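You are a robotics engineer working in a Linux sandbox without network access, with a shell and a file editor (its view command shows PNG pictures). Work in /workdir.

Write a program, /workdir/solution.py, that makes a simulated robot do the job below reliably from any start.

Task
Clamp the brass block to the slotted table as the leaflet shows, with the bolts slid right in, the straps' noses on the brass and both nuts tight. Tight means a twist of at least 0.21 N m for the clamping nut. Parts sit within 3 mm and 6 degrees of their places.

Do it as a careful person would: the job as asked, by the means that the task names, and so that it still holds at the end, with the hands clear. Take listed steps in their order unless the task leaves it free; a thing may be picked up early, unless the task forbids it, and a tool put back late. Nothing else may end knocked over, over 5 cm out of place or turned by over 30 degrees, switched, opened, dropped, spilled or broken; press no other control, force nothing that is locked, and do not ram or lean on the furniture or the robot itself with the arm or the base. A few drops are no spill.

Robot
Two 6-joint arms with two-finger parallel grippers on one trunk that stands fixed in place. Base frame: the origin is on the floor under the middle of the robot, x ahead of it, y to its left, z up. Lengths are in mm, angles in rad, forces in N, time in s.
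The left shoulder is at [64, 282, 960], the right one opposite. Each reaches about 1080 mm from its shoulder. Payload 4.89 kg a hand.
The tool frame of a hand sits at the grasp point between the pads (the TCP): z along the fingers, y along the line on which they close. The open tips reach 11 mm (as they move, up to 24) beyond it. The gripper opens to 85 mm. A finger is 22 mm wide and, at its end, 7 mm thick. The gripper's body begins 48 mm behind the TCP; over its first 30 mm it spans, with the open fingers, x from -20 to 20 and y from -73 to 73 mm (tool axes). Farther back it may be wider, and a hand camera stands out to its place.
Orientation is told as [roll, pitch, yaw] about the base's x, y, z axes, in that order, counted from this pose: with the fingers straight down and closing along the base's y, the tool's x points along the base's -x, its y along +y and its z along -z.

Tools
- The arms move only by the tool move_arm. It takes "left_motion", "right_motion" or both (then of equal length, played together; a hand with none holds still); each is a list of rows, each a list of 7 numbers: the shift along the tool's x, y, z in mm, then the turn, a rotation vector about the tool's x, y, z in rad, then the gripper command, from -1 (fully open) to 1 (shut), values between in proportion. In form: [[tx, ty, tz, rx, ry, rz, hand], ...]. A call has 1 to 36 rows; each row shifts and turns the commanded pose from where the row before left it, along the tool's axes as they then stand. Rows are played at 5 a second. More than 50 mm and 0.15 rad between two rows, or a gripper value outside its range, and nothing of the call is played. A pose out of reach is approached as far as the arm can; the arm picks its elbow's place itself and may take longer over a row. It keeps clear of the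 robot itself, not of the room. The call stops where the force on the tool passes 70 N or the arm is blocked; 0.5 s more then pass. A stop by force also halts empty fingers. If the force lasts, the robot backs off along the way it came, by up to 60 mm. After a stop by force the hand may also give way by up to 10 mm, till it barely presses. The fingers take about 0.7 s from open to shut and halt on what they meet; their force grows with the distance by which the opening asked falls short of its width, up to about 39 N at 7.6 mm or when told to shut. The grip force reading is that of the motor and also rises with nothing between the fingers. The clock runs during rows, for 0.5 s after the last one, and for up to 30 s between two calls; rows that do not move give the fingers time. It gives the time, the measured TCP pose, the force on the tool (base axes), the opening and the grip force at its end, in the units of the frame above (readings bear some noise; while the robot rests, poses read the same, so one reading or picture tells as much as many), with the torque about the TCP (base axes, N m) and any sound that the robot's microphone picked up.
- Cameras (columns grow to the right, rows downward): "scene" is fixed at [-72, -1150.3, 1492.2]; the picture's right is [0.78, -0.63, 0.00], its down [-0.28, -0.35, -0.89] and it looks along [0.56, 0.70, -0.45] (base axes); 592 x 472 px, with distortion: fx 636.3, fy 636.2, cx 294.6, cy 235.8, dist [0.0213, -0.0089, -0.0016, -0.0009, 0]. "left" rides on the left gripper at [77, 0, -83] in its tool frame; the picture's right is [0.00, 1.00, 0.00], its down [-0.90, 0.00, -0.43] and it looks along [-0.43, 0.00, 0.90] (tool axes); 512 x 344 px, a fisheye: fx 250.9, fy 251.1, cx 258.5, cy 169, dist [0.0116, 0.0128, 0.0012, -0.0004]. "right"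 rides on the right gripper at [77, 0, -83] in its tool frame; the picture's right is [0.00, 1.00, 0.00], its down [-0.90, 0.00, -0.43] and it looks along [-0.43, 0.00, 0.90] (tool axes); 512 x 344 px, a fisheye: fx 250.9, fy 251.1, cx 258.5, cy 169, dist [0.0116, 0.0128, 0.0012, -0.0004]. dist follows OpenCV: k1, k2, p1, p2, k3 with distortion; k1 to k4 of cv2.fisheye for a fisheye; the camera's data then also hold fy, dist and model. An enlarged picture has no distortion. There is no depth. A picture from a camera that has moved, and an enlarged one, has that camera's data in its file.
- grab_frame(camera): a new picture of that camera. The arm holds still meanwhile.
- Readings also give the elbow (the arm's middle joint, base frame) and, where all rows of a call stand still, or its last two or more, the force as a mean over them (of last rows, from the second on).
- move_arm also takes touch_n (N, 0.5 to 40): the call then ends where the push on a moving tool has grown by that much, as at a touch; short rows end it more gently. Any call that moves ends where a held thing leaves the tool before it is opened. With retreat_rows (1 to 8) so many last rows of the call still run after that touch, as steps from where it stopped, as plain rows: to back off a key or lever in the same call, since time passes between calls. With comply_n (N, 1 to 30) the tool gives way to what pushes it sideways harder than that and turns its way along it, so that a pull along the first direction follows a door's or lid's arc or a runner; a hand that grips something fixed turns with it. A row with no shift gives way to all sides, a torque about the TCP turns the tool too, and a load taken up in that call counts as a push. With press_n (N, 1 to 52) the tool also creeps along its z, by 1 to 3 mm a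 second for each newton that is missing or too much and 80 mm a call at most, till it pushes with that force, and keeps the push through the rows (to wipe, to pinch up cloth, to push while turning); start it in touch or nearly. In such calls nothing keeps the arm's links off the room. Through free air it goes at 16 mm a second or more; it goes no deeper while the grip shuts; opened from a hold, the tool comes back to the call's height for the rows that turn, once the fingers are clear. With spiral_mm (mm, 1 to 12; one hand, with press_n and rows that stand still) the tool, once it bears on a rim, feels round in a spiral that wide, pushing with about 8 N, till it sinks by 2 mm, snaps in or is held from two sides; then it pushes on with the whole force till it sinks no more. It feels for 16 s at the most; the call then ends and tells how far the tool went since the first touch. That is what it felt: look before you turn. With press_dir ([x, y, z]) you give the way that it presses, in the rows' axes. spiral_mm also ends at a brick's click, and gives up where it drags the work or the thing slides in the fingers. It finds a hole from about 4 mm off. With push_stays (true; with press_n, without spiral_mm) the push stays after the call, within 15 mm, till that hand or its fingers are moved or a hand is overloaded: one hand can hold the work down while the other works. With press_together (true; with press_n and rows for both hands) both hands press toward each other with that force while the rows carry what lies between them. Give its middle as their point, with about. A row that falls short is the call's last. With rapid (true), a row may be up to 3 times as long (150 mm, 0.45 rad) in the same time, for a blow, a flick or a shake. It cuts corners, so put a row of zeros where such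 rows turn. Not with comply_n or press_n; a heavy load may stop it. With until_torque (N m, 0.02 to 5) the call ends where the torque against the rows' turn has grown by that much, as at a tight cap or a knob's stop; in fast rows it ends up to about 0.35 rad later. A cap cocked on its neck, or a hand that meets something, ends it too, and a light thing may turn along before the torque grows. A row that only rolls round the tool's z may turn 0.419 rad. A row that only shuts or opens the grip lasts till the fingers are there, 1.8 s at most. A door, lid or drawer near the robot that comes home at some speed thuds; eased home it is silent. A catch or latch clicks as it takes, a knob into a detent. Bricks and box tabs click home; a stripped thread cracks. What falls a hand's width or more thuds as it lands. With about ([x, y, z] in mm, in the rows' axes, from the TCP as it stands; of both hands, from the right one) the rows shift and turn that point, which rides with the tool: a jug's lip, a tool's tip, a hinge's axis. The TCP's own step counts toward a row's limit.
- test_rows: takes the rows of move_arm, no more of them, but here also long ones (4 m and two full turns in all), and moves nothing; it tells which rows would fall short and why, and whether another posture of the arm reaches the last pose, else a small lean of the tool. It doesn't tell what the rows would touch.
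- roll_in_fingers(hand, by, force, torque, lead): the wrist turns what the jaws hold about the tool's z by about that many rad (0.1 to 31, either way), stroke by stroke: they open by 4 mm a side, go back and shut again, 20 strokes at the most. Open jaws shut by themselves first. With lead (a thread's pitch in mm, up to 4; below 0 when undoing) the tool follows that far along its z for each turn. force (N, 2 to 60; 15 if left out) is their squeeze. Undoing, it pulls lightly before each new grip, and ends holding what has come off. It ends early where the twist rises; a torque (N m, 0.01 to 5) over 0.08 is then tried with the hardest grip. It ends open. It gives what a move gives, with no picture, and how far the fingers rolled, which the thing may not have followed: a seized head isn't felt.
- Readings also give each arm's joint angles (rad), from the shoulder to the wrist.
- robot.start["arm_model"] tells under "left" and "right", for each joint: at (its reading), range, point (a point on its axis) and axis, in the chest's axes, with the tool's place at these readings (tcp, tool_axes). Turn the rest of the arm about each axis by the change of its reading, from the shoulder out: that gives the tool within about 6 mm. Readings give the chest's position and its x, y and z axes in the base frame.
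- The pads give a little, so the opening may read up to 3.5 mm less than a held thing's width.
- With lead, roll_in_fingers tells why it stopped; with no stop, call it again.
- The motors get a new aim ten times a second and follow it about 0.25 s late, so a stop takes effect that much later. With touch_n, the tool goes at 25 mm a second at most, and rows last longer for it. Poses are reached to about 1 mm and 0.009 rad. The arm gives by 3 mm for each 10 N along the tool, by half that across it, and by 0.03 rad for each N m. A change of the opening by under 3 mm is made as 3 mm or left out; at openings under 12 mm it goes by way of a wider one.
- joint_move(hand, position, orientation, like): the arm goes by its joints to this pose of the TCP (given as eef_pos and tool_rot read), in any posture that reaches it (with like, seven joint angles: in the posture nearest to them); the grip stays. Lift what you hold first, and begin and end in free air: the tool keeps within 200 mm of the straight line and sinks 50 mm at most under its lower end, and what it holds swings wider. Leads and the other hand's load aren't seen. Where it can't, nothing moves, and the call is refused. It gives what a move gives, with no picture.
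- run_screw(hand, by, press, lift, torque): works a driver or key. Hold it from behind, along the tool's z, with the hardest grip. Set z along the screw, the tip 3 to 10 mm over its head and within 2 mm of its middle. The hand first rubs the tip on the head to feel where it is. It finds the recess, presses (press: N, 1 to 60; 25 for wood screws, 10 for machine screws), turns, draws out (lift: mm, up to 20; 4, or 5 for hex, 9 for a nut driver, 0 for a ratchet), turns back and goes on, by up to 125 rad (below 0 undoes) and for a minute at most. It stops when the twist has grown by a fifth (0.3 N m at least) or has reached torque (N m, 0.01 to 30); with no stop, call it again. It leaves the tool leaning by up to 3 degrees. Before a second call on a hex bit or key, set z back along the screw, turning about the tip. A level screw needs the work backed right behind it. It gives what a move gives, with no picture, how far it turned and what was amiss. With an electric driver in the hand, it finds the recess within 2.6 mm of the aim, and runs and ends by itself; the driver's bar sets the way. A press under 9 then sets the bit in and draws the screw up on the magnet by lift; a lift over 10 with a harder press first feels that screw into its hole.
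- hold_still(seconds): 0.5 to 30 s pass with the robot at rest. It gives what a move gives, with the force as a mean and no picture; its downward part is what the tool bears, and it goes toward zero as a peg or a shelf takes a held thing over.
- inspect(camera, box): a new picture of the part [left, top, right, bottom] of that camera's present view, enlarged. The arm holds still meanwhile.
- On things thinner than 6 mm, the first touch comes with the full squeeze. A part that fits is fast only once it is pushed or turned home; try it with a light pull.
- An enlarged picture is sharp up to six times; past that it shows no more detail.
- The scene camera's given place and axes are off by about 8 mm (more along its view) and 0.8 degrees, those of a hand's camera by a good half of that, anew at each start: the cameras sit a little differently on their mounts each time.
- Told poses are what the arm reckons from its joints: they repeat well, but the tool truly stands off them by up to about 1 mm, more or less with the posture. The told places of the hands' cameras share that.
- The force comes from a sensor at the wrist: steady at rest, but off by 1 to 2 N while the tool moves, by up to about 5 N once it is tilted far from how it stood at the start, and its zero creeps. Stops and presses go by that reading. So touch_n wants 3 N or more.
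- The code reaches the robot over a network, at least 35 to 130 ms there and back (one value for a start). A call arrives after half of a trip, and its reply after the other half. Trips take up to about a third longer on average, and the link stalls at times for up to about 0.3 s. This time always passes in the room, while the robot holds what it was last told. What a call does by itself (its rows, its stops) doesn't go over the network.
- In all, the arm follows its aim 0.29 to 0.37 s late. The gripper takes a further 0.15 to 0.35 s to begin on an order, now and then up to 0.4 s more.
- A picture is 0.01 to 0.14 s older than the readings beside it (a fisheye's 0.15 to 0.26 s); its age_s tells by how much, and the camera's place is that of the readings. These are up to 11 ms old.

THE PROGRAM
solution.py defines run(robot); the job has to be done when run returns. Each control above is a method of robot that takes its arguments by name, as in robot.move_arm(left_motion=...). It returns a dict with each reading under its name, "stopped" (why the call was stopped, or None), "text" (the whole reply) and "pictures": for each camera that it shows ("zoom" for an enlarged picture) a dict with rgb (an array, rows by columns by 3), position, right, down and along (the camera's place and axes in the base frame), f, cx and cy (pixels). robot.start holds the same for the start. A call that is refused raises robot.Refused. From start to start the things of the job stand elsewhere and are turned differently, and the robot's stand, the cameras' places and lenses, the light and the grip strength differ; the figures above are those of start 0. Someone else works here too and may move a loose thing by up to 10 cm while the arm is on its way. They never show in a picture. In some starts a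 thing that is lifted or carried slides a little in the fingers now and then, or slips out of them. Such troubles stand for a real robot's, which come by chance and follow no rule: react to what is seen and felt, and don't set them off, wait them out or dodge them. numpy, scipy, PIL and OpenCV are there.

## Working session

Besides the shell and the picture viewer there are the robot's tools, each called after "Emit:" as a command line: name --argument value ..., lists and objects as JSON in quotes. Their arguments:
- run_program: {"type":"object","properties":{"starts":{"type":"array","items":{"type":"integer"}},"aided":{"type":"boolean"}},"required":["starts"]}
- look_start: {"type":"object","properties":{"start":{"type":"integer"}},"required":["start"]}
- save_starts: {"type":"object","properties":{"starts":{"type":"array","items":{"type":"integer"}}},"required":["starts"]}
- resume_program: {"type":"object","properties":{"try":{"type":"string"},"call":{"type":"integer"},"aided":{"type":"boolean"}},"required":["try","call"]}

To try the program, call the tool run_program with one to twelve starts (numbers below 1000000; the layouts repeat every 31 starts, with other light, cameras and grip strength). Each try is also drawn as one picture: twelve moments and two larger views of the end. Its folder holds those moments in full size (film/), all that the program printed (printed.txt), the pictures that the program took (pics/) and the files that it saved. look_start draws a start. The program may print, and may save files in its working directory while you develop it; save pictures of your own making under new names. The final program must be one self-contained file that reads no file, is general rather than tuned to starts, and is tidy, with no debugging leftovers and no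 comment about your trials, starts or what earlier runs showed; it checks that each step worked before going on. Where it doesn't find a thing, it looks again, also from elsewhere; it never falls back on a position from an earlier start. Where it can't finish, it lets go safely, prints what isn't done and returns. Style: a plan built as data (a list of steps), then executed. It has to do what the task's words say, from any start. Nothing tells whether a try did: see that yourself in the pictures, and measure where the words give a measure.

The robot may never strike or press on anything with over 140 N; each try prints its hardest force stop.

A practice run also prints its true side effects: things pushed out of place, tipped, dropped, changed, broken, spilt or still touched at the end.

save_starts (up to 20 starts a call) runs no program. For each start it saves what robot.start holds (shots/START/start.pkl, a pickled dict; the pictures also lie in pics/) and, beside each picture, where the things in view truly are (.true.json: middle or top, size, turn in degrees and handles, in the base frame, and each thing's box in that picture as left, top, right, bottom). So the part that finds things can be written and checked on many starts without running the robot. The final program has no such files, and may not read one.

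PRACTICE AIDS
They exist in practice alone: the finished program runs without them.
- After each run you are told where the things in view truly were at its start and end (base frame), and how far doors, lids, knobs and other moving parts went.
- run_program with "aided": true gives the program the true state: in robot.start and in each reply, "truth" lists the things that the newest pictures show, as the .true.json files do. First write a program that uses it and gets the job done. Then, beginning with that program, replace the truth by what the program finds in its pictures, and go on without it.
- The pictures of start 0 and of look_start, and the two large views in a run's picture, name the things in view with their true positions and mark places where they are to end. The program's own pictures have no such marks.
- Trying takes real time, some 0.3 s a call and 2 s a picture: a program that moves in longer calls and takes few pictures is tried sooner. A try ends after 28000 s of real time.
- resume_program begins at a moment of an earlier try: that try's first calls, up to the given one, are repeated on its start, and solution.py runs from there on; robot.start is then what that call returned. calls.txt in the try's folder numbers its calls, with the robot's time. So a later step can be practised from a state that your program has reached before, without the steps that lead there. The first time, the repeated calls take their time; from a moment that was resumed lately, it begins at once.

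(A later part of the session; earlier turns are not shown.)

```bash
cd /workdir; cat src/00_head.py src/10_shapes.py src/20_vision.py
```

```text
"""Clamps the brass block to the slotted table, in the order that the leaflet shows.

The parts are found by fitting their outlines to the pictures of the hand cameras. Each one is
fetched (set down and taken afresh where it lies badly or too far away), measured in the fingers,
put in by touch and checked by sight. Lengths are in mm, angles in rad, poses are 4 x 4 matrices.
"""
import copy
import functools
import itertools
from collections import namedtuple

import cv2
import numpy as np
from scipy.spatial import ConvexHull
from scipy.spatial.transform import Rotation

X, Y, Z = np.eye(3)


class Trouble(Exception):
    """A step did not go as it should."""


# ------------------------------------------------------------------ geometry

def unit(v):
    return v / np.maximum(np.linalg.norm(v, axis=-1, keepdims=True), 1e-12)


def ramp(value, zero, one):
    return np.clip((value - zero) / (one - zero), 0, 1)


def spin(rotvec):
    return Rotation.from_rotvec(rotvec).as_matrix()


def rotvec(R):
    return Rotation.from_matrix(R).as_rotvec()


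def pose(R=np.eye(3), p=(0, 0, 0)):
    T = np.eye(4)
    T[:3, :3], T[:3, 3] = R, p
    return T


def inv(T):
    return pose(T[:3, :3].T, -T[:3, :3].T @ T[:3, 3])


def apply(T, points):
    return np.asarray(points, float) @ T[:3, :3].T + T[:3, 3]


def shifted(T, by):
    return pose(T[:3, :3], T[:3, 3] + by)


def nudged(T, step):
    """T shifted by step[:3] and turned about its own origin by step[3:], both in base axes."""
    return pose(spin(step[3:]) @ T[:3, :3], T[:3, 3] + step[:3])


def offset(A, B):
    """The step that takes A to B."""
    return np.r_[B[:3, 3] - A[:3, 3], rotvec(B[:3, :3] @ A[:3, :3].T)]


def angle(a, b):
    return float(np.arccos(np.clip(unit(a) @ unit(b), -1, 1)))


def aligning(a, b):
    """The least turn that takes direction a to direction b."""
    axis = np.cross(a, b)
    if np.linalg.norm(axis) < 1e-9:
        axis = np.cross(a, X if abs(unit(a)[0]) < 0.9 else Y)
    return spin(unit(axis) * angle(a, b))


def aligned(T, own, direction):
    """T, turned as little as brings its own axis into that direction."""
    return pose(aligning(T[:3, :3] @ own, direction) @ T[:3, :3], T[:3, 3])


def heading(v):
    return float(np.arctan2(v[1], v[0]))


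def level(a):
    return np.array([np.cos(a), np.sin(a), 0.0])


def box(xs, ys, zs):
    return np.array(list(itertools.product(xs, ys, zs)), float)


def circle(r, z, x=0.0, sides=24):
    a = np.arange(sides) * 2 * np.pi / sides
    return np.c_[x + r * np.cos(a), r * np.sin(a), np.full(sides, float(z))]


def lathe(profile, x=0.0, sides=24):
    return np.vstack([circle(r, z, x, sides) for r, z in profile])


class Solid:
    """A convex body, given by its corners."""

    def __init__(self, corners):
        self.hull = ConvexHull(corners)
        self.corners = self.hull.points[self.hull.vertices]
        self.planes = np.unique(self.hull.equations.round(5) + 0.0, axis=0)
        self.middle = self.corners.mean(0)
        self.radius = np.linalg.norm(self.corners - self.middle, axis=1).max()

    def edges(self):
        hull = self.hull
        for i, neighbours in enumerate(hull.neighbors):
            for j in neighbours:
                n, m = hull.equations[i, :3], hull.equations[j, :3]
                if j > i and n @ m < 0.99999:
                    a, b = np.intersect1d(hull.simplices[i], hull.simplices[j])
                    yield hull.points[a], hull.points[b], n, m

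    def outside(self, points):
        """How far outside the points are, at least; below 0 inside."""
        return (points @ self.planes[:, :3].T + self.planes[:, 3]).max(-1)

    def hides(self, points, eye, margin):
        """Which points the body, grown by margin, hides from the eye."""
        ray = eye - points
        length = np.linalg.norm(ray, axis=1)
        ray = ray / length[:, None]
        hidden = np.zeros(len(points), bool)
        near = np.linalg.norm(np.cross(self.middle - points, ray), axis=1) < self.radius + 2 * abs(margin)
        if near.any():
            rate = ray[near] @ self.planes[:, :3].T
            rate[np.abs(rate) < 1e-9] = 1e-9
            t = (margin - self.planes[:, 3] - points[near] @ self.planes[:, :3].T) / rate
            enter = np.where(rate < 0, t, 0.3).max(1)
            leave = np.where(rate > 0, t, np.inf).min(1)
            hidden[near] = (np.maximum(enter, 0.3) < leave) & (enter < length[near])
        return hidden


class Shape:
    """A body made of convex solids, with points along the edges that show in pictures.

    An edge is (end, end, normal, normal); it shows where one of its two faces does, and on a
    rounded surface only as the outline.
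    """

    def __init__(self, solids, edges, spacing):
        self.solids = solids
        self.corners = np.vstack([s.corners for s in solids])
        self.middle = (self.corners.min(0) + self.corners.max(0)) / 2
        self.radius = np.linalg.norm(self.corners - self.middle, axis=1).max()
        rows = []
        for a, b, n, m in edges:
            a, b = np.asarray(a, float), np.asarray(b, float)
            count = max(1, round(np.linalg.norm(b - a) / spacing))
            rows += [np.r_[a + (b - a) * (k + 0.5) / count, unit(b - a), n, m] for k in range(count)]
        rows = np.array(rows).reshape(-1, 4, 3)
        self.points, self.tangents, self.first, self.second = rows.transpose(1, 0, 2)
        bend = (self.first * self.second).sum(1)
        self.rounded = (bend > 0.95) & (bend < 0.99999)
        self.roughly = functools.cache(lambda way: self.showing(self.middle + 300 * unit(np.array(way, float)))[::2])

    def hides(self, points, eye, margin):
        return np.any([s.hides(points, eye, margin) for s in self.solids], axis=0)

    def showing(self, eye):
        """Indices of the edge points that show to an eye given in the shape's own frame."""
        ray = unit(eye - self.points)
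        a, b = (self.first * ray).sum(1), (self.second * ray).sum(1)
        facing = np.where(self.rounded, a * b < 0, np.maximum(a, b) > 0.06)
        index = np.flatnonzero(facing & (np.abs((self.tangents * ray).sum(1)) < 0.97))
        return index[~self.hides(self.points[index], eye, -0.12)]

    def outside(self, points):
        return np.min([s.outside(points) for s in self.solids], axis=0)


def drawn(corners, normal=Z, closed=True):
    """The edges of a figure that lies in one face."""
    pairs = list(zip(corners, list(corners[1:]) + [corners[0]]))
    return [(a, b, normal, normal) for a, b in (pairs if closed else pairs[:-1])]


def oblong(x0, x1, y0, y1, z):
    return [(x0, y0, z), (x1, y0, z), (x1, y1, z), (x0, y1, z)]


def edges_of(*solids):
    return [edge for solid in solids for edge in solid.edges()]


# ------------------------------------------------------------------ the things of the job

TABLE_HEIGHT, SLOT_DEPTH, BOARD_HEIGHT = 26.0, 11.7, 9.0
NEST_FLOOR, PACK_HEIGHT, STRAP_HEIGHT = 10.7, 24.7, 9.9
BOLT_LENGTH, NUT_COLLAR, NUT_HEIGHT = 59.0, 4.0, 13.0
MARK_ALONG, MARK_ACROSS = 82.0, 21.0


def table_shape():
    """Origin in the middle of the top, x along the slot."""
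    end, side, pocket, mouth, slot, stop = 126.8, 49.9, 97.0, 12.9, 5.4, 39.1
    solids = [Solid(box((-end, end), (-side, side), (-TABLE_HEIGHT, -SLOT_DEPTH))),
              Solid(box((-stop, stop), (-side, side), (-TABLE_HEIGHT, 0)))]
    edges = []
    for s in (1, -1):
        pin = Solid(lathe([(3, 0), (3, 6.6), (1.6, 8)], 24 * s))
        solids += [pin, Solid(box((-end, end), (mouth * s, side * s), (-TABLE_HEIGHT, 0))),
                   Solid(box((-pocket, pocket), (slot * s, side * s), (-4, 0)))]
        rim = [(end, side), (end, mouth), (pocket, mouth), (pocket, slot), (stop, slot), (stop, -slot),
               (pocket, -slot), (pocket, -mouth), (end, -mouth), (end, -side), (-end, -side)]
        edges += edges_of(pin) + drawn([(x * s, y * s, 0) for x, y in rim], closed=False)
        edges.append(((end * s, -mouth, -SLOT_DEPTH), (end * s, mouth, -SLOT_DEPTH), Z, Z))
        for t in (1, -1):
            x, y = MARK_ALONG * s, MARK_ACROSS * t
            edges += drawn(oblong(x - 10, x + 10, y - 2.5, y + 2.5, 0))
    return Shape(solids, edges, 2.0)


def board_shape():
    """Origin in the middle of the top; two pairs of rails stand on it."""
    rails = [Solid(box((x - 11, x + 11), (y - 3.3, y + 3.3), (0, 5))) for x in (62, 128) for y in (50, 70)]
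    slab = Solid(box((-170, 170), (-92, 92), (-BOARD_HEIGHT, 0)))
    return Shape([slab] + rails, drawn(oblong(-170, 170, -92, 92, 0)) + edges_of(*rails), 3.0)


def leaflet_shape():
    """Origin at the sheet's lower corner nearest the table, x towards its back."""
    wedge = Solid(np.vstack([box((0, 193), (0, -420), (0,)), box((135, 141), (0, -420), (265,))]))
    return Shape([wedge], edges_of(wedge), 5.0)


def bolt_shape():
    """Origin under the head, which slides along x and is bevelled for that."""
    head = Solid(np.vstack([box((-8, 8), (-10.7, 10.7), (0, 7.5)), box((-11, 11), (-8.7, 8.7), (0, 5.95))]))
    shank = Solid(lathe([(3.95, 7.5), (3.95, BOLT_LENGTH - 1.5), (3, BOLT_LENGTH)]))
    return Shape([head, shank], edges_of(head, shank), 1.2)


def plate_shape():
    solids = [Solid(box((-38, 38), (-27, 27), (0, NEST_FLOOR)))]
    edges = edges_of(Solid(box((-38, 38), (-27, 27), (0, 14.7))))
    edges += drawn(oblong(-32.55, 32.55, -22.55, 22.55, NEST_FLOOR))
    for s in (1, -1):
        solids += [Solid(box((32.55 * s, 38 * s), (-27, 27), (0, 14.2))),
                   Solid(box((-38, 38), (22.55 * s, 27 * s), (0, 14.2)))]
        edges += drawn(circle(3.33, NEST_FLOOR, 24 * s, 16)) + drawn(circle(3.33, 0, 24 * s, 16), -Z)
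    return Shape(solids, edges, 1.6)


def brass_shape():
    block = Solid(box((-31.8, 31.8), (-21.8, 21.8), (-6.85, 6.85)))
    return Shape([block], edges_of(block), 1.6)


def heel_shape():
    """Origin under the body, from where the tenon, which runs along x, stands out."""
    body = Solid(box((-9.87, 9.87), (-14.85, 14.85), (0, 24.6)))
    tenon = Solid(box((-8, 8), (-5.15, 5.15), (-4.1, 0)))
    return Shape([body, tenon], edges_of(body, tenon), 1.1)


def strap_shape():
    """Origin under the hole, the nose towards x."""
    bar = Solid(np.vstack([box((-37.9, 14.2), (-11.9, 11.9), (0, 9.8)), box((28.9,), (-8, 8), (0, 3.9))]))
    return Shape([bar], edges_of(bar) + drawn(circle(4.42, 9.8)) + drawn(circle(4.42, 0), -Z), 1.4)


def nut_shape():
    """Origin under the collar on which the knurled wheel stands."""
    wheel = Solid(lathe([(14.2, NUT_COLLAR), (14.75, NUT_COLLAR + 0.6), (14.75, NUT_HEIGHT - 0.6),
                         (14.2, NUT_HEIGHT)], sides=48))
    collar = Solid(lathe([(8, 0), (8, NUT_COLLAR)]))
    rings = drawn(circle(14.4, NUT_HEIGHT, sides=48)) + drawn(circle(4.42, NUT_HEIGHT))
    flank = edges_of(Solid(lathe([(14.7, NUT_COLLAR + 0.3), (14.7, NUT_HEIGHT - 0.3)], sides=48)))
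    flank = [edge for edge in flank if min(edge[0][2], edge[1][2]) < NUT_HEIGHT - 1]
    return Shape([wheel, collar], rings + flank + edges_of(collar) + drawn(circle(4.42, 0), -Z), 1.4)


# name; shape; colour; how many; turns about z that look alike; the directions in it that can point up,
# the proper one first; how far it may lean on an edge; the point and the (axis, width) pairs to grip it
# by; and how far past that point the fingertips may go
Kind = namedtuple("Kind", "name shape colour count alike rests lean grip_point grips depths")


def round_grips(width):
    return [(level(a), width) for a in np.radians(np.arange(0, 180, 15))]


TABLE, BOARD, LEAFLET = table_shape(), board_shape(), leaflet_shape()
BOLT = Kind("slot bolt", bolt_shape(), "black", 2, 2,
            [Z] + [unit(v - 0.13 * Z) for v in (X, Y)], 0, (0, 0, 30), round_grips(7.9), (12, 6, 2, 0, -2))
PLATE = Kind("nest plate", plate_shape(), "blue", 1, 2,
             [Z, -Z], 0.2, (0, 0, 7.3), [(Y, 54), (X, 76)], (4.5, 2.5, 0.5, -1.5))
BRASS = Kind("brass block", brass_shape(), "brass", 1, 2,
             [Z, Y], 0.2, (0, 0, 0), [(Y, 44), (X, 64)], (4, 1.5, 0, -1.5))
HEEL = Kind("heel block", heel_shape(), "red", 2, 2,
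            [Z, X, Y, -Z], 0.35, (0, 0, 12.3), [(Y, 30), (X, 20)], (6, 3, 0, -3))
STRAP = Kind("strap clamp", strap_shape(), "black", 2, 1,
             [Z, Y, -Y, -Z], 0, (-7, 0, 4.9), [(Y, 24), (X, 67), (Z, 10)], (3, 1.5, 0))
NUT = Kind("clamping nut", nut_shape(), "steel", 2, 24,
           [Z, unit(Z + 0.45 * X), unit(Z + X), X, -Z], 0, (0, 0, 8.5), round_grips(29) + [(Z, 13)], (5.5, 3.5, 1.5, 0, -1.5))
KINDS = (PLATE, HEEL, BRASS, STRAP, NUT, BOLT)


def fingertip(gap):
    """How far the tips stand beyond the TCP at this opening."""
    return float(np.interp(gap, (0, 17, 30.5, 42.4, 51.3, 64.5, 85.3), (24.1, 24.2, 23.6, 22.4, 20.9, 17.8, 11)))


def hand_shape(gap):
    """What the hand hides from its own camera."""
    tip, inner = fingertip(gap), gap / 2 - 0.3
    solids = [Solid(box((-20, 20), (-45, 45), (-120, -48)))]
    for s in (1, -1):
        solids += [Solid(box((-11.5, 11.5), (inner * s, (inner + 8.5) * s), (tip - 40, tip + 0.5))),
                   Solid(box((-8.5, 8.5), (inner * s, (inner + 15) * s), (tip - 40, tip - 5))),
                   Solid(np.vstack([box((-17, 17), (inner * s, (inner + 33) * s), (tip - 37, tip - 55)),
                                    box((-20, 20), (5 * s, 76 * s), (-90,))]))]
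    return Shape(solids, [], 1.0)


# ------------------------------------------------------------------ fitting outlines to pictures

Fit = namedtuple("Fit", "T score weakest merit")
Matches = namedtuple("Matches", "points normals pixels weights")


class View:
    """An undistorted picture, its camera's pose and the bodies that may stand in the way."""

    def __init__(self, picture, T, screens=(), gains=1.0):
        self.rgb = np.asarray(picture["rgb"] * gains, np.float32)
        self.f = picture["f"]
        self.centre = np.array([picture["cx"], picture["cy"]])
        self.T = T
        self.screens = list(screens)
        self.cache = {}

    @property
    def eye(self):
        return self.T[:3, 3]

    def project(self, points):
        local = (points - self.eye) @ self.T[:3, :3]
        return self.f * local[..., :2] / np.maximum(local[..., 2:], 1.0) + self.centre

    def rays(self, pixels):
        flat = (np.asarray(pixels, float) - self.centre) / self.f
        return np.concatenate([flat, np.ones_like(flat[..., :1])], -1) @ self.T[:3, :3].T

    def at_height(self, pixels, z):
        rays = self.rays(pixels)
        return self.eye + rays * (z - self.eye[2]) / rays[..., 2:]

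    def scale(self, point):
        """Pixels to the mm at that point."""
        return self.f / max((point - self.eye) @ self.T[:3, 2], 1.0)

    def blurred(self, sigma):
        if sigma not in self.cache:
            self.cache[sigma] = cv2.GaussianBlur(self.rgb, (0, 0), sigma)
        return self.cache[sigma]

    def painted(self, rgb):
        """The same view with other pixels."""
        view = copy.copy(self)
        view.rgb, view.cache = np.asarray(rgb, np.float32), {}
        return view

    def edge_maps(self, slack):
        """For each of twelve directions, how plain an edge across it is, within slack pixels."""
        if ("edges", slack) not in self.cache:
            image = self.blurred(1.0)
            dy, dx = np.gradient(image, axis=(0, 1))
            xx, xy, yy = (dx * dx).sum(2), (dx * dy).sum(2), (dy * dy).sum(2)
            contrast = np.sqrt(xx + yy) * 1.3 / (1.6 + 0.02 * cv2.erode(image.mean(2), np.ones((5, 5))))
            ridge = contrast > 0.8 * cv2.dilate(contrast, np.ones((3, 3)))
            plain, twice = ridge * contrast ** 2 / (contrast ** 2 + 2), np.arctan2(2 * xy, xx - yy)
            disc = cv2.getStructuringElement(cv2.MORPH_ELLIPSE, (2 * slack + 1,) * 2)
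            maps = [cv2.dilate(plain * ramp(np.cos(twice - k * np.pi / 6), 0.6, 0.9), disc) for k in range(12)]
            self.cache["edges", slack] = np.array([cv2.GaussianBlur(m, (0, 0), 0.5 + slack / 2) for m in maps])
        return self.cache["edges", slack]

    def colours(self, pixels, sigma=1.0):
        grid = np.asarray(pixels, np.float32)
        flat = grid.reshape(-1, grid.shape[-2], 2)
        found = cv2.remap(self.blurred(sigma), flat, None, cv2.INTER_LINEAR, borderMode=cv2.BORDER_REPLICATE)
        return found.reshape(grid.shape[:-1] + (3,))

    def cover(self, bodies):
        """The pixels on which these bodies show."""
        mask = np.zeros(self.rgb.shape[:2], np.uint8)
        for shape, T in bodies:
            for solid in shape.solids:
                corners = np.clip(self.project(apply(T, solid.corners)), -30000, 30000)
                cv2.fillConvexPoly(mask, cv2.convexHull(np.rint(corners).astype(np.int32)), 1)
        return mask > 0

    def sees(self, points, screens=()):
        pixels = self.project(points)
        clear = ((pixels > 4) & (pixels < np.array(self.rgb.shape[1::-1]) - 5)).all(1)
        for shape, T in self.screens + list(screens):
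            if clear.any():
                back = inv(T)
                clear[clear] = ~shape.hides(apply(back, points[clear]), apply(back, self.eye), 0.7)
        return clear

    def outline(self, shape, T, screens=(), rough=False):
        """The shape's edge points that show here: their places, pixels and normals in the picture."""
        eye = apply(inv(T), self.eye)
        if rough:
            index = shape.roughly(tuple(np.rint(6 * unit(eye - shape.middle)).astype(int)))
        else:
            index = shape.showing(eye)
            index = index[self.sees(apply(T, shape.points[index]), screens)]
        points, tangents = apply(T, shape.points[index]), shape.tangents[index] @ T[:3, :3].T
        pixels = self.project(points)
        along = unit(self.project(points + 0.1 * tangents) - pixels)
        return points, pixels, np.c_[-along[:, 1], along[:, 0]]

    def contrast(self, pixels, normals, steps, sigma):
        """How sharply the colour changes across the edge, at steps along its normal; 1 is plain to see."""
        along = np.c_[normals[:, 1], -normals[:, 0]]
        line = pixels[:, None] + steps[None, :, None] * normals[:, None]
        profile = np.mean([self.colours(line + k * sigma * along[:, None], sigma) for k in (-2, 0, 2)], axis=0)
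        slope = np.linalg.norm(np.gradient(profile, steps, axis=1), axis=2) * np.hypot(sigma, 0.8)
        return slope / (1.6 + 0.02 * profile.mean(2).min(1, keepdims=True))

    def match(self, shape, T, reach, screens=()):
        """For each edge point the picture's likeliest edge within reach (mm) of it."""
        points, pixels, normals = self.outline(shape, T, screens)
        if len(points) < 4:
            return None
        span = max(reach * self.scale(points.mean(0)), 2.5)
        sigma = 1.0 if span < 9 else 2.0
        steps = np.linspace(-span, span, 2 * int(np.ceil(span / (0.7 * sigma))) + 1)
        contrast = self.contrast(pixels, normals, steps, sigma)
        before, here, after = contrast[:, :-2], contrast[:, 1:-1], contrast[:, 2:]
        merit = np.where((here >= before) & (here > after), here / (here + 2.5), 0)
        best = (merit * np.exp(-1.2 * (steps[1:-1] / span) ** 2)).argmax(1)
        each = np.arange(len(points)), best
        fine = 0.5 * (before - after)[each] / np.minimum((before - 2 * here + after)[each], -1e-6)
        shift = steps[best + 1] + np.clip(fine, -0.5, 0.5) * (steps[1] - steps[0])
        weights = np.where(merit[each] > 0, here[each] ** 2 / (here[each] ** 2 + 2.0), 0)
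        return Matches(points, normals, pixels + shift[:, None] * normals, weights)

    def misfit(self, points, found):
        """How far (mm) each point lies off its edge, and the direction in which moving it helps."""
        local = (points - self.eye) @ self.T[:3, :3]
        gradient = np.c_[found.normals, -(found.normals * local[:, :2]).sum(1) / local[:, 2]]
        size = np.linalg.norm(gradient, axis=1)
        miss = ((found.pixels - self.project(points)) * found.normals).sum(1) * local[:, 2] / self.f
        return miss / size, gradient / size[:, None] @ self.T[:3, :3].T


def judged(shape, T, views, screens=()):
    """How well the pictures confirm the shape's outline.

    score is the share confirmed, weakest that of the worst side, and merit also counts the length.
    """
    good, total = np.zeros((2, 8))
    for view in views:
        found = view.match(shape, T, 1.2, screens)
        if found:
            miss, _ = view.misfit(found.points, found)
            slack = 0.3 + 0.7 / view.scale(T[:3, 3])
            x, y, _ = (found.points - apply(T, shape.middle)).T
            side = np.floor(np.arctan2(y, x) * 4 / np.pi).astype(int) % 8
            good += np.bincount(side, found.weights * np.exp(-(miss / slack) ** 2), 8)
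            total += np.bincount(side, minlength=8)
    return Fit(T, good.sum() / (total.sum() + 5), ((good + 1) / (total + 2)).min(), good.sum() - 0.35 * total.sum())


def refine(shape, T, views, reaches=(3, 2, 1.2, 0.8), prior=None, screens=()):
    """Moves the shape till its edges lie on those of the pictures.

    prior is (pose, axes, spreads): where it is believed to be, and how surely along and about these axes.
    """
    believed, axes, spreads = prior or (T, np.eye(3), (20, 20, 20, 0.5, 0.5, 0.5))
    stiffness = np.kron(np.eye(2), axes.T) / np.array(spreads, float)[:, None]
    for reach in reaches:
        back = inv(T)
        matched = [(view, view.match(shape, T, reach, screens)) for view in views]
        matched = [(view, found, apply(back, found.points)) for view, found in matched if found]
        for width in (1.0, 0.5, 0.3):
            H = stiffness.T @ stiffness
            b = H @ offset(T, believed)
            for view, found, own in matched:
                points = apply(T, own)
                miss, gradient = view.misfit(points, found)
                J = np.c_[gradient, np.cross(points - T[:3, 3], gradient)]
                noise = 0.25 + 0.15 * reach + 0.5 / view.scale(T[:3, 3])
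                weights = found.weights / (1 + (miss / (width * reach)) ** 2) ** 2 / noise ** 2
                H, b = H + J.T @ (J * weights[:, None]), b + J.T @ (weights * miss)
            T = nudged(T, np.linalg.solve(H, b))
    return judged(shape, T, views, screens)


def lying_flat(T, spread=20.0):
    return T, np.eye(3), (spread, spread, spread, 1e-3, 1e-3, 0.3)


def calibrate(shape, T, views, screens=()):
    """Corrects the views of one hand camera, which all show the shape; gives the correction and the fit."""
    stiffness = 1 / np.array([30, 30, 30, 0.005, 0.005, 0.3, 6, 6, 8, 0.012, 0.012, 0.012]) ** 2
    correction = np.eye(4)
    poses = [refine(shape, T, [view], (12, 8, 5, 3), lying_flat(T), screens).T for view in views]
    for reach, widths in [(2, (20, 8, 3, 1)), (3, (2, 1))] + [(r, (r, r / 2, r / 3)) for r in (2, 1.4, 1, 0.8)]:
        matched = [(view, view.match(shape, P, reach, screens), inv(P)) for view, P in zip(views, poses)]
        matched = [(view, found, apply(back, found.points)) for view, found, back in matched if found]
        for width in widths:
            H, b = np.diag(stiffness), stiffness * np.r_[np.zeros(6), offset(correction, np.eye(4))]
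            for view, found, own in matched:
                points, axes = apply(T, own), view.T[:3, :3]
                miss, gradient = view.misfit(points, found)
                J = np.c_[gradient, np.cross(points - T[:3, 3], gradient),
                          -gradient @ axes, -np.cross(points - view.eye, gradient) @ axes]
                weights = found.weights / (1 + (miss / width) ** 2) ** 2
                H, b = H + J.T @ (J * weights[:, None]), b + J.T @ (weights * miss)
            step = np.linalg.solve(H, b)
            T, change = nudged(T, step[:6]), pose(spin(step[9:]), step[6:9])
            correction = correction @ change
            for view in views:
                view.T = view.T @ change
        poses = [T] * len(views)
    return correction, judged(shape, T, views, screens)
```

```bash
cd /workdir; cat src/25_finding.py src/30_arm.py
```

```text
# ------------------------------------------------------------------ finding things

AREA_CORNER, AREA_SIZE, CELL = np.array([500, -700]), (600, 1260), 2.0
GRID = AREA_CORNER + CELL * np.indices((AREA_SIZE[0] // 2, AREA_SIZE[1] // 2)).transpose(1, 2, 0)
WOOD = np.array([172.0, 140.0, 88.0])


def likeness(rgb, colour):
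    """How much these pixels look like the named colour, from 0 to 1."""
    r, g, b = np.moveaxis(np.log(rgb + 4), -1, 0)
    warm, cold, light = r - g, b - g, rgb[..., 1]
    grey = ramp(np.abs(warm), 0.24, 0.14) * ramp(np.abs(cold + 0.03), 0.3, 0.2)
    tests = {
        "red": lambda: ramp(warm, 0.5, 0.8) * ramp(cold, -0.45, -0.3),
        "blue": lambda: ramp(cold, 0.25, 0.45) * ramp(warm, -0.25, -0.45),
        "black": lambda: ramp(np.abs(warm), 0.3, 0.18) * ramp(cold, -0.22, -0.12) * ramp(light, 105, 80),
        "steel": lambda: grey * ramp(light, 45, 65),
        "paper": lambda: grey * ramp(light, 80, 105),
        "wood": lambda: ramp(warm, 0.02, 0.08) * ramp(warm, 0.45, 0.35) * ramp(cold, -0.25, -0.33) * ramp(light, 50, 70),
        "yellow": lambda: ramp(cold, -0.45, -0.7) * ramp(np.abs(warm - 0.13), 0.3, 0.2) * ramp(light, 60, 90),
        "brass": lambda: np.maximum(ramp(warm + cold, -0.3, -0.4) * ramp(np.abs(warm - 0.1), 0.2, 0.12)
                                    * ramp(light, 45, 65), ramp(light, 190, 215)),
        "mat": lambda: ramp(warm, -0.12, -0.25) * ramp(cold, 0.2, 0.1) * ramp(light, 125, 105),
    }
    return tests[colour]()


def overhead(views, fields, z, bodies=()):
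    """The mean of the views' fields as if all lay at height z, on GRID, and where any view tells of it."""
    points = np.concatenate([GRID, np.full(GRID.shape[:2] + (1,), z)], -1)
    total, count = np.zeros((2,) + GRID.shape[:2], np.float32)
    for view, field in zip(views, fields):
        clear = (~view.cover(view.screens + list(bodies))).astype(np.float32)
        pixels = np.clip(view.project(points), -5, 5000).astype(np.float32)
        total += cv2.remap(field.astype(np.float32) * clear, pixels, None, cv2.INTER_LINEAR)
        count += cv2.remap(clear, pixels, None, cv2.INTER_LINEAR)
    return total / np.maximum(count, 0.5), count > 0.5


def coloured(views, colour):
    return [likeness(view.blurred(1.0), colour) for view in views]


def find_table(views):
    """Tries each pair of yellow marks on steel as the pair at one end of the slot."""
    fits = []
    for view in views:
        steel = cv2.blur(likeness(view.blurred(1.0), "steel"), (41, 41))
        _, _, stats, middles = cv2.connectedComponentsWithStats((coloured([view], "yellow")[0] > 0.5).astype(np.uint8))
        marks = [m for m, area in zip(middles, stats[:, 4]) if 25 < area < 900 and steel[int(m[1]), int(m[0])] > 0.5]
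        for pair in itertools.permutations(marks, 2):
            a, b = view.at_height(pair, view.eye[2] - 1.0) - view.eye
            depth = 2 * MARK_ACROSS / np.linalg.norm(a - b)
            if 200 < depth < 600:
                R = spin(Z * (heading(a - b) - np.pi / 2))
                T = pose(R, view.eye + (a + b) / 2 * depth - MARK_ALONG * R[:, 0])
                fits.append(refine(TABLE, T, [view], (10, 6, 4, 2), lying_flat(T)))
    best = max(fits, key=lambda fit: fit.score, default=None)
    return best and refine(TABLE, best.T, views, (6, 4, 2), lying_flat(best.T))


def find_board(views, bench):
    """Slides the board's outline over a map of the wood."""
    wood, seen = overhead(views, coloured(views, "wood"), bench + BOARD_HEIGHT)
    field = np.where(seen, wood - 0.4, 0).astype(np.float32)
    cells = (np.indices((201, 201)).transpose(1, 2, 0) - 100) * CELL
    places = []
    for yaw in np.radians(np.arange(0, 180, 3)):
        inside = (np.abs(cells @ spin(Z * yaw)[:2, :2]) < BOARD.corners.max(0)[:2]).all(-1)
        merit = cv2.filter2D(field, -1, inside.astype(np.float32), borderType=cv2.BORDER_CONSTANT)
        places.append((merit.max(), yaw, GRID.reshape(-1, 2)[merit.argmax()]))
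    _, yaw, middle = max(places, key=lambda place: place[0])
    poses = [pose(spin(Z * a), np.r_[middle, bench + BOARD_HEIGHT]) for a in (yaw, yaw + np.pi)]
    return max((refine(BOARD, T, views, (12, 8, 5, 3, 2), lying_flat(T)) for T in poses), key=lambda fit: fit.score)


def wood_gains(views, board):
    """What the camera's colours must be multiplied by to show the board as WOOD."""
    points = apply(board, box(np.linspace(-160, 160, 20), np.linspace(-80, 80, 10), (0,)))
    seen = np.vstack([view.colours(view.project(points)[None])[0][view.sees(points)] for view in views])
    gains = WOOD / np.median(seen, axis=0)
    return gains / gains[1] ** 0.5


def find_leaflet(views, bench, table):
    """Fits its outline to that of the paper, starting from the near corner of each large patch."""
    masks = [cv2.morphologyEx(paper * ~view.cover([(TABLE, table)]), cv2.MORPH_CLOSE, np.ones((7, 7)))
             for view, paper in zip(views, coloured(views, "paper"))]
    plain = [view.painted(np.dstack([150 * mask] * 3)) for view, mask in zip(views, masks)]
    patches = cv2.morphologyEx((overhead(views, masks, bench + 3)[0] > 0.4).astype(np.uint8), cv2.MORPH_OPEN,
                               np.ones((9, 9)))
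    count, labels, stats, _ = cv2.connectedComponentsWithStats(patches)
    fits = []
    for cells in (GRID[labels == k] for k in range(1, count) if stats[k, 4] * CELL ** 2 > 5000):
        for yaw in (-0.1, 0, 0.1):
            T = pose(spin(Z * yaw), np.r_[cells[(cells @ (-1, 0.3)).argmax()], bench])
            fits.append(refine(LEAFLET, T, plain, (20, 12, 6, 3), (T, np.eye(3), (30, 30, 0.1, 1e-3, 1e-3, 0.3))))
    return max(fits, key=lambda fit: fit.merit, default=None)


def spots(kind, views, bench, bodies):
    """Places that have the kind's colour on a patch of its size, the likeliest first."""
    field, _ = overhead(views, coloured(views, kind.colour), bench + 14, bodies)
    size = kind.shape.solids[0].radius / CELL
    peak = cv2.GaussianBlur(field, (0, 0), 0.45 * size) - 0.8 * cv2.GaussianBlur(field, (0, 0), 1.1 * size)
    tops = (peak == cv2.dilate(peak, np.ones((9, 9)))) & (peak > 0.12)
    return [np.r_[place, bench + 14] for place in GRID[tops][np.argsort(-peak[tops])]]


@functools.cache
def attitudes(name):
    """The ways in which a part of this kind may be turned as it lies."""
    kind = next(kind for kind in KINDS if kind.name == name)
    turns = []
    for k, up in enumerate(kind.rests):
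        leans = [np.zeros(3)] + [kind.lean * level(a) for a in np.arange(4) * np.pi / 2 if kind.lean and k == 0]
        yaws = np.arange(0, 360 / (kind.alike if abs(up[2]) > 0.99 else 1), 12 if kind.shape.radius < 32 else 7.5)
        turns += [spin(Z * yaw) @ spin(lean) @ aligning(up, Z) for lean in leans for yaw in np.radians(yaws)]
    return np.array(turns)


def colour_share(kind, T, views, screens=()):
    """How much of the part shows in its proper colour."""
    body = kind.shape.solids[0]
    points = apply(T, body.middle + 0.75 * (body.corners - body.middle))
    points = np.vstack([points, (points + np.roll(points, len(points) // 3, 0)) / 2])
    seen = [view.colours(view.project(points)[None])[0][view.sees(points, screens)] for view in views]
    return likeness(np.vstack(seen), kind.colour).sum() / (sum(map(len, seen)) + 1)


def recognise(kind, views, spot, terrain, screens=(), reach=8.0, tries=8):
    """The pose near the spot that explains the pictures best, of all in which such a part may lie."""
    shape, body = kind.shape, kind.shape.solids[0]
    probes = spot + box((-10, 10), (-10, 10), (0,))
    views = [view for view in views if view.sees(probes, screens).sum() > 1]
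    views = sorted(views, key=lambda view: np.linalg.norm(view.eye - spot))[:3]
    if not views:
        return None
    shifts = box(*[np.arange(-reach, reach + 0.1, 2.0)] * 2, (0,))
    moves = [np.rint(view.project(spot + shifts) - view.project(spot)).astype(int) for view in views]
    maps = [view.edge_maps(round(1.2 * view.scale(spot))) for view in views]
    sight = np.mean([(view.eye - spot) / (view.eye - spot)[2] for view in views], axis=0)
    heights = spot[2] - terrain.above(probes, terrain.top)
    grounds = [heights.min(), heights.max()] if np.ptp(heights) > 5.5 else [heights.mean()]
    guesses = []
    for R, ground in itertools.product(attitudes(kind.name), grounds):
        height = ground + ((body.middle - shape.corners) @ R[2]).max()
        T = pose(R, spot + sight * (height - spot[2]) - R @ body.middle)
        merit = np.zeros(len(shifts))
        for view, move, edges in zip(views, moves, maps):
            _, pixels, normals = view.outline(shape, T, rough=True)
            bins = np.rint(np.arctan2(normals[:, 1], normals[:, 0]) / np.pi * len(edges)).astype(int) % len(edges)
            at = np.clip(np.rint(pixels).astype(int) + move[:, None], 0, np.array(edges.shape[:0:-1]) - 1)
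            merit += (edges[bins, at[..., 1], at[..., 0]] - 0.3).sum(1)
        guesses.append((merit.max(), shifted(T, shifts[merit.argmax()])))
    tried = []
    for _, T in sorted(guesses, key=lambda guess: -guess[0]):
        if len(tried) < tries and all(turn_between(kind, T, other) > 0.3 or abs(T[2, 3] - other[2, 3]) > 5
                                      for other in tried):
            tried.append(T)
    fits = [refine(shape, T, views, (3, 2.2, 1.5, 1), (T, np.eye(3), (20, 20, 5, 0.15, 0.15, 0.3)), screens)
            for T in tried]
    best = max(fits, key=lambda fit: fit.merit - 0.1 * abs(fit.merit) * (fit.T[2, 2] < -0.5))
    return best._replace(score=best.score * ramp(best.weakest, -0.3, 0.4)
                         * ramp(colour_share(kind, best.T, views, screens), 0.2, 0.55))


def alike_poses(kind, T):
    """All the poses in which the part looks as it does at T."""
    return [T @ pose(spin(Z * 2 * np.pi * k / kind.alike)) for k in range(kind.alike)]


def turn_between(kind, A, B):
    turn = A[:3, :3].T @ B[:3, :3]
    yaws = 2 * np.pi * np.arange(kind.alike) / kind.alike
    traces = turn[2, 2] + np.cos(yaws) * (turn[0, 0] + turn[1, 1]) + np.sin(yaws) * (turn[1, 0] - turn[0, 1])
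    return float(np.arccos(np.clip((traces.max() - 1) / 2, -1, 1)))


# ------------------------------------------------------------------ room to move

class Terrain:
    """The height of whatever stands on the bench, on a grid of 1 mm."""

    def __init__(self, bench, bodies, least=0.0):
        self.bench = bench
        self.top = np.zeros(AREA_SIZE, np.float32) + np.float32(bench + least)
        for shape, T in bodies:
            for solid in shape.solids:
                self.add(solid, T)
        self.near, self.middling, self.far = (cv2.dilate(self.top, np.ones((n, n))) for n in (3, 8, 21))

    def add(self, solid, T):
        corners = apply(T, solid.corners)
        low, high = self.cell(corners.min(0)), self.cell(corners.max(0)) + 1
        x, y = np.meshgrid(*(np.arange(low[k], high[k]) + AREA_CORNER[k] for k in (0, 1)), indexing="ij")
        roof, floor = np.full(x.shape, corners[:, 2].max()), np.full(x.shape, corners[:, 2].min())
        normals = solid.planes[:, :3] @ T[:3, :3].T
        for n, d in zip(normals, solid.planes[:, 3] - normals @ T[:3, 3]):
            z = -(n[0] * x + n[1] * y + d) / (n[2] if abs(n[2]) > 1e-6 else 1e-6)
            roof, floor = (np.minimum(roof, z), floor) if n[2] > -1e-6 else (roof, np.maximum(floor, z))
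        patch = self.top[low[0]:high[0], low[1]:high[1]]
        np.maximum(patch, np.where(roof >= floor, roof, self.bench), out=patch)

    def cell(self, points):
        return np.clip(np.rint(points[..., :2] - AREA_CORNER).astype(int), 0, np.array(AREA_SIZE) - 1)

    def above(self, points, heights):
        cell = self.cell(points)
        return points[..., 2] - heights[cell[..., 0], cell[..., 1]]

    def room(self, tools, points, heights):
        """For each of the poses, how far the lowest of these points of it stays over the heights."""
        placed = points @ tools[:, :3, :3].transpose(0, 2, 1) + tools[:, None, :3, 3]
        return self.above(placed, heights).min(1)


def finger_points(width, gap):
    """The fingers' ends in the tool frame, as they shut from gap to width."""
    tip = fingertip(width)
    pad = [(x, tip) for x in (-7, -3.5, 0, 3.5, 7)]
    pad += [(x * s, tip - back) for s in (1, -1) for x, back in ((9.8, 1.2), (11, 4), (11, 9), (11, 16), (11, 26))]
    rib = [(x, tip - back) for x in (-7.5, -2.5, 2.5, 7.5) for back in (6, 14, 26)]
    points = [(x, y, z) for x, z in pad for y in np.linspace(width / 2 + 1, gap / 2 + 7, 4)]
    points += [(x, gap / 2 + y, z) for x, z in rib for y in (10.5, 13.5)]
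    return np.vstack([points, np.array(points) * (1, -1, 1)])


def body_points(gap):
    """The rest of the hand with its camera, and the wrist up to its last joint."""
    knuckles = box((-15, 0, 15), np.linspace(-1, 1, 7) * (gap / 2 + 12), (fingertip(gap) - 38,))
    knuckles = knuckles[np.abs(knuckles[:, 1]) > gap / 2 - 1]
    return np.vstack([knuckles, box((-15, 0, 15), np.linspace(-1, 1, 7) * (gap / 2 + 32), (fingertip(gap) - 50,)),
                      box((-20, 0, 20), np.linspace(-1, 1, 9) * (64 + gap / 8), (-70, -95)),
                      box((66, 88), (-20, 0, 20), (-80,)), box((99,), (-20, 0, 20), (-100,)),
                      box((50,), (0,), (-110,)), box((-55, -38), (-18, 0, 18), (-80, -120)),
                      lathe([(39, z) for z in range(-95, -190, -18)], sides=14),
                      lathe([(48, z) for z in range(-195, -300, -20)], sides=16)])


# ------------------------------------------------------------------ an arm

UPPER_ARM, FOREARM, WRIST_SIDE, WRIST_LINK, HAND_LENGTH = 425.0, 392.2, 133.3, 100.0, 242.0
ROLL_LIMIT, OPEN, SHUT = 2.88, 85.0, 0.0
Posture = namedtuple("Posture", "slack roll wrist wrist_axis")


class Arm:
    """One arm: its reach, the pose that it was last told, its fingers and its camera."""

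    def __init__(self, robot, side):
        self.robot, self.side = robot, side
        self.sign = 1 if side == "right" else -1
        self.state = robot.start
        self.base = np.add(self.state["arm_model"][side]["point"][0], self.state["chest position"])
        self.aim, self.opening, self.gains = self.tool, OPEN, np.ones(3)
        self.lens = self.state["pictures"][side]
        axes = np.array([self.lens[k] for k in ("right", "down", "along")]).T
        self.mount = inv(self.tool) @ pose(spin(rotvec(axes)), self.lens["position"])
        self.home = pose(np.diag([-1.0, 1, -1]), self.base + (440, 20 * self.sign, 110))

    @property
    def tool(self):
        R = Rotation.from_euler("xyz", self.state[self.side + "_tool_rot"]).as_matrix()
        return pose(R @ np.diag([-1.0, 1, -1]), self.state[self.side + "_eef_pos"])

    @property
    def gap(self):
        return self.state[self.side + "_finger_gap"]

    @property
    def force(self):
        return np.array(self.state[self.side + "_contact_force"])

    def posture(self, tools):
        """For each pose: the reach to spare, the last joint's angle and where the wrist's first joint is."""
        z = tools[:, :3, 2]
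        centre = tools[:, :3, 3] - HAND_LENGTH * z - self.base
        far = np.maximum(np.linalg.norm(centre[:, :2], axis=1), WRIST_SIDE)
        a = np.arctan2(centre[:, 1], centre[:, 0]) - self.sign * np.arcsin(WRIST_SIDE / far)
        across = np.c_[-np.sin(a), np.cos(a), np.zeros(len(a))]
        link = unit(np.cross(z, across))
        wrist = centre - WRIST_LINK * link - self.sign * WRIST_SIDE * across
        slack = UPPER_ARM + FOREARM - np.linalg.norm(wrist, axis=1)
        roll = np.arctan2((tools[:, :3, 1] * link).sum(1), -(tools[:, :3, 0] * link).sum(1))
        return Posture(slack, roll, wrist + self.base, self.sign * across)

    def reaches(self, tools, spare=7.0):
        posture = self.posture(tools)
        return (posture.slack > spare) & (np.abs(posture.roll) < ROLL_LIMIT)

    def nearest(self, T):
        """T, drawn in towards the arm's foot as far as its reach demands."""
        short = max(12 - self.posture(T[None]).slack[0], 0)
        return shifted(T, -1.1 * short * unit((T[:3, 3] - self.base) * (1, 1, 0)))

    def body_room(self, terrain, tools, gap):
        """How far the hand's body and the wrist stay over the terrain, beyond a safe margin."""
        posture = self.posture(tools)
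        along = np.arange(-50, 190, 18)[:, None] * posture.wrist_axis[:, None] + posture.wrist[:, None]
        wrist = along[:, :, None] + lathe([(25, -52), (55, -20)], sides=6)
        return np.minimum(terrain.room(tools, body_points(gap), terrain.far) - 6,
                          terrain.above(wrist, terrain.far).min((1, 2)) - 12)

    def between(self, start, end, step=30.0, turn=0.13):
        """Poses from start to end, the last joint going the way that its range allows."""
        ends = np.array([start, end])
        rolls = self.posture(ends).roll
        tip = rotvec(aligning(start[:3, 2], end[:3, 2]))
        swing = max(np.linalg.norm(offset(start, end)[3:]), abs(rolls[1] - rolls[0]) + np.linalg.norm(tip))
        count = int(max(np.linalg.norm(offset(start, end)[:3]) / step, swing / turn)) + 1
        shares = np.arange(1, count + 1) / count
        path = np.array([pose(spin(tip * s) @ start[:3, :3], start[:3, 3] * (1 - s) + end[:3, 3] * s) for s in shares])
        missing = rolls[0] + (rolls[1] - rolls[0]) * shares - self.posture(path).roll
        return np.array([T @ pose(spin(Z * a)) for T, a in zip(path, missing)])

    def route(self, terrain, end, load=None, clear=10.0):
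        """A way from here to end that keeps the hand, and the load (points in the tool frame), clear."""
        path = np.concatenate([[self.aim], self.between(self.aim, end, 10.0, 0.06)])
        gap = max(self.gap, self.opening)
        points = finger_points(gap, gap) if load is None else np.vstack([finger_points(gap, gap), load])
        for _ in range(6):
            room = np.minimum(terrain.room(path, points, terrain.far) - clear, self.body_room(terrain, path, gap))
            lift = np.maximum(-room, 0)
            apart = np.abs(np.arange(len(path))[:, None] - np.arange(len(path)))
            path[:, 2, 3] += (lift - 4.0 * np.maximum(apart - 2, 0)).max(1)
            short = np.maximum(4 - self.posture(path).slack, 0)
            if short.max() < 0.5:
                return np.concatenate([path, [end]])
            path[:, :3, 3] -= (1.3 * short)[:, None] * unit((path[:, :3, 3] - self.base) * (1, 1, 0))
        raise Trouble("there is no clear way within reach")

    def follow(self, path, step=24.0, turn=0.12, still=0, **options):
        """Plays the poses as rows, with some still ones at the end; says why it stopped, if it did."""
        poses = [self.aim]
        for k, T in enumerate(path):
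            onward = offset(poses[-1], path[min(k + 1, len(path) - 1)])
            corner = k + 1 == len(path) or angle(offset(poses[-1], T)[:3], offset(T, path[k + 1])[:3]) > 0.3
            if corner or np.linalg.norm(onward[:3]) > step or np.linalg.norm(onward[3:]) > turn:
                last, move = poses[-1], offset(poses[-1], T)
                count = int(max(np.linalg.norm(move[:3]) / step, np.linalg.norm(move[3:]) / turn) - 1e-6) + 1
                poses += [nudged(last, move * (i + 1) / count) for i in range(count)]
        poses += [poses[-1]] * still
        for first in range(0, len(poses) - 1, 36):
            stopped = self.play(poses[first:first + 37], **options)
            if stopped:
                return stopped
        return None

    def play(self, poses, **options):
        moves = [inv(a) @ b for a, b in zip(poses, poses[1:])]
        command = 1 - 2 * self.opening / OPEN
        rows = [np.r_[m[:3, 3], rotvec(m[:3, :3]), command].tolist() for m in moves]
        self.state = self.robot.move_arm(**{self.side + "_motion": rows}, **options)
        self.aim = poses[-1]
        if self.state["stopped"]:
            fine = [nudged(a, offset(a, b) * s) for a, b in zip(poses, poses[1:]) for s in np.linspace(0, 1, 12)]
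            self.aim = min(fine, key=self.distance)
        if self.distance(self.aim) > 4 or "now the measured" in (self.state["stopped"] or ""):
            self.aim = self.tool
        return self.state["stopped"]

    def distance(self, T):
        """How far the tool is from T, with a turn counted at 100 mm."""
        return np.linalg.norm(offset(self.tool, T) * (1, 1, 1, 100, 100, 100))

    def steer(self, T):
        """Goes to T through free air, and makes up for what the tool then stands off it."""
        self.follow([T], step=12, turn=0.06, still=3)
        for _ in range(2):
            miss = offset(self.tool, T)
            if np.linalg.norm(miss[:3]) > 0.35 or np.linalg.norm(miss[3:]) > 0.006:
                self.follow([nudged(self.aim, miss)], still=2)
        self.aim = T

    def press(self, force, **options):
        """Pushes straight down with that force."""
        down = (-Z @ self.aim[:3, :3]).tolist()
        self.play([self.aim] * 8, press_n=force, press_dir=down, **options)
        self.aim = self.tool

    def set_fingers(self, opening):
        self.opening = float(np.clip(opening, SHUT, OPEN))
        self.play([self.aim] * 2)
        self.rest()

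    def rest(self, seconds=0.5):
        self.state = self.robot.hold_still(seconds=seconds)

    def picture(self, point, radius):
        """An enlarged picture of what lies within radius of the point."""
        self.rest()
        tool = self.tool
        x, y, z = apply(inv(tool @ self.mount), point)
        off = max(np.hypot(x, y), 1e-6)
        scale = self.lens["f"] * np.arctan2(off, z) / off
        size = np.array(self.lens["rgb"].shape[1::-1])
        half = np.clip(self.lens["f"] * np.arctan2(radius, np.hypot(off, z)), 42, 160)
        middle = np.clip((self.lens["cx"] + x * scale, self.lens["cy"] + y * scale),
                         (half, 0.6 * half), size - (half, 0.6 * half))
        corners = np.r_[middle - (half, 0.6 * half), middle + (half, 0.6 * half)]
        zoom = self.robot.inspect(camera=self.side, box=[int(c) for c in corners])["pictures"]["zoom"]
        return View(zoom, tool @ self.mount, [(hand_shape(self.gap), tool)], self.gains)

    def viewpoint(self, point, distance, tilt, bearing):
        """The pose at which the camera looks at the point from afar, tilt off the vertical towards bearing."""
        along = np.sin(tilt) * level(bearing) - np.cos(tilt) * Z
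        right = level(bearing + np.pi / 2)
        return pose(np.c_[right, np.cross(along, right), along], point - distance * along) @ inv(self.mount)
```

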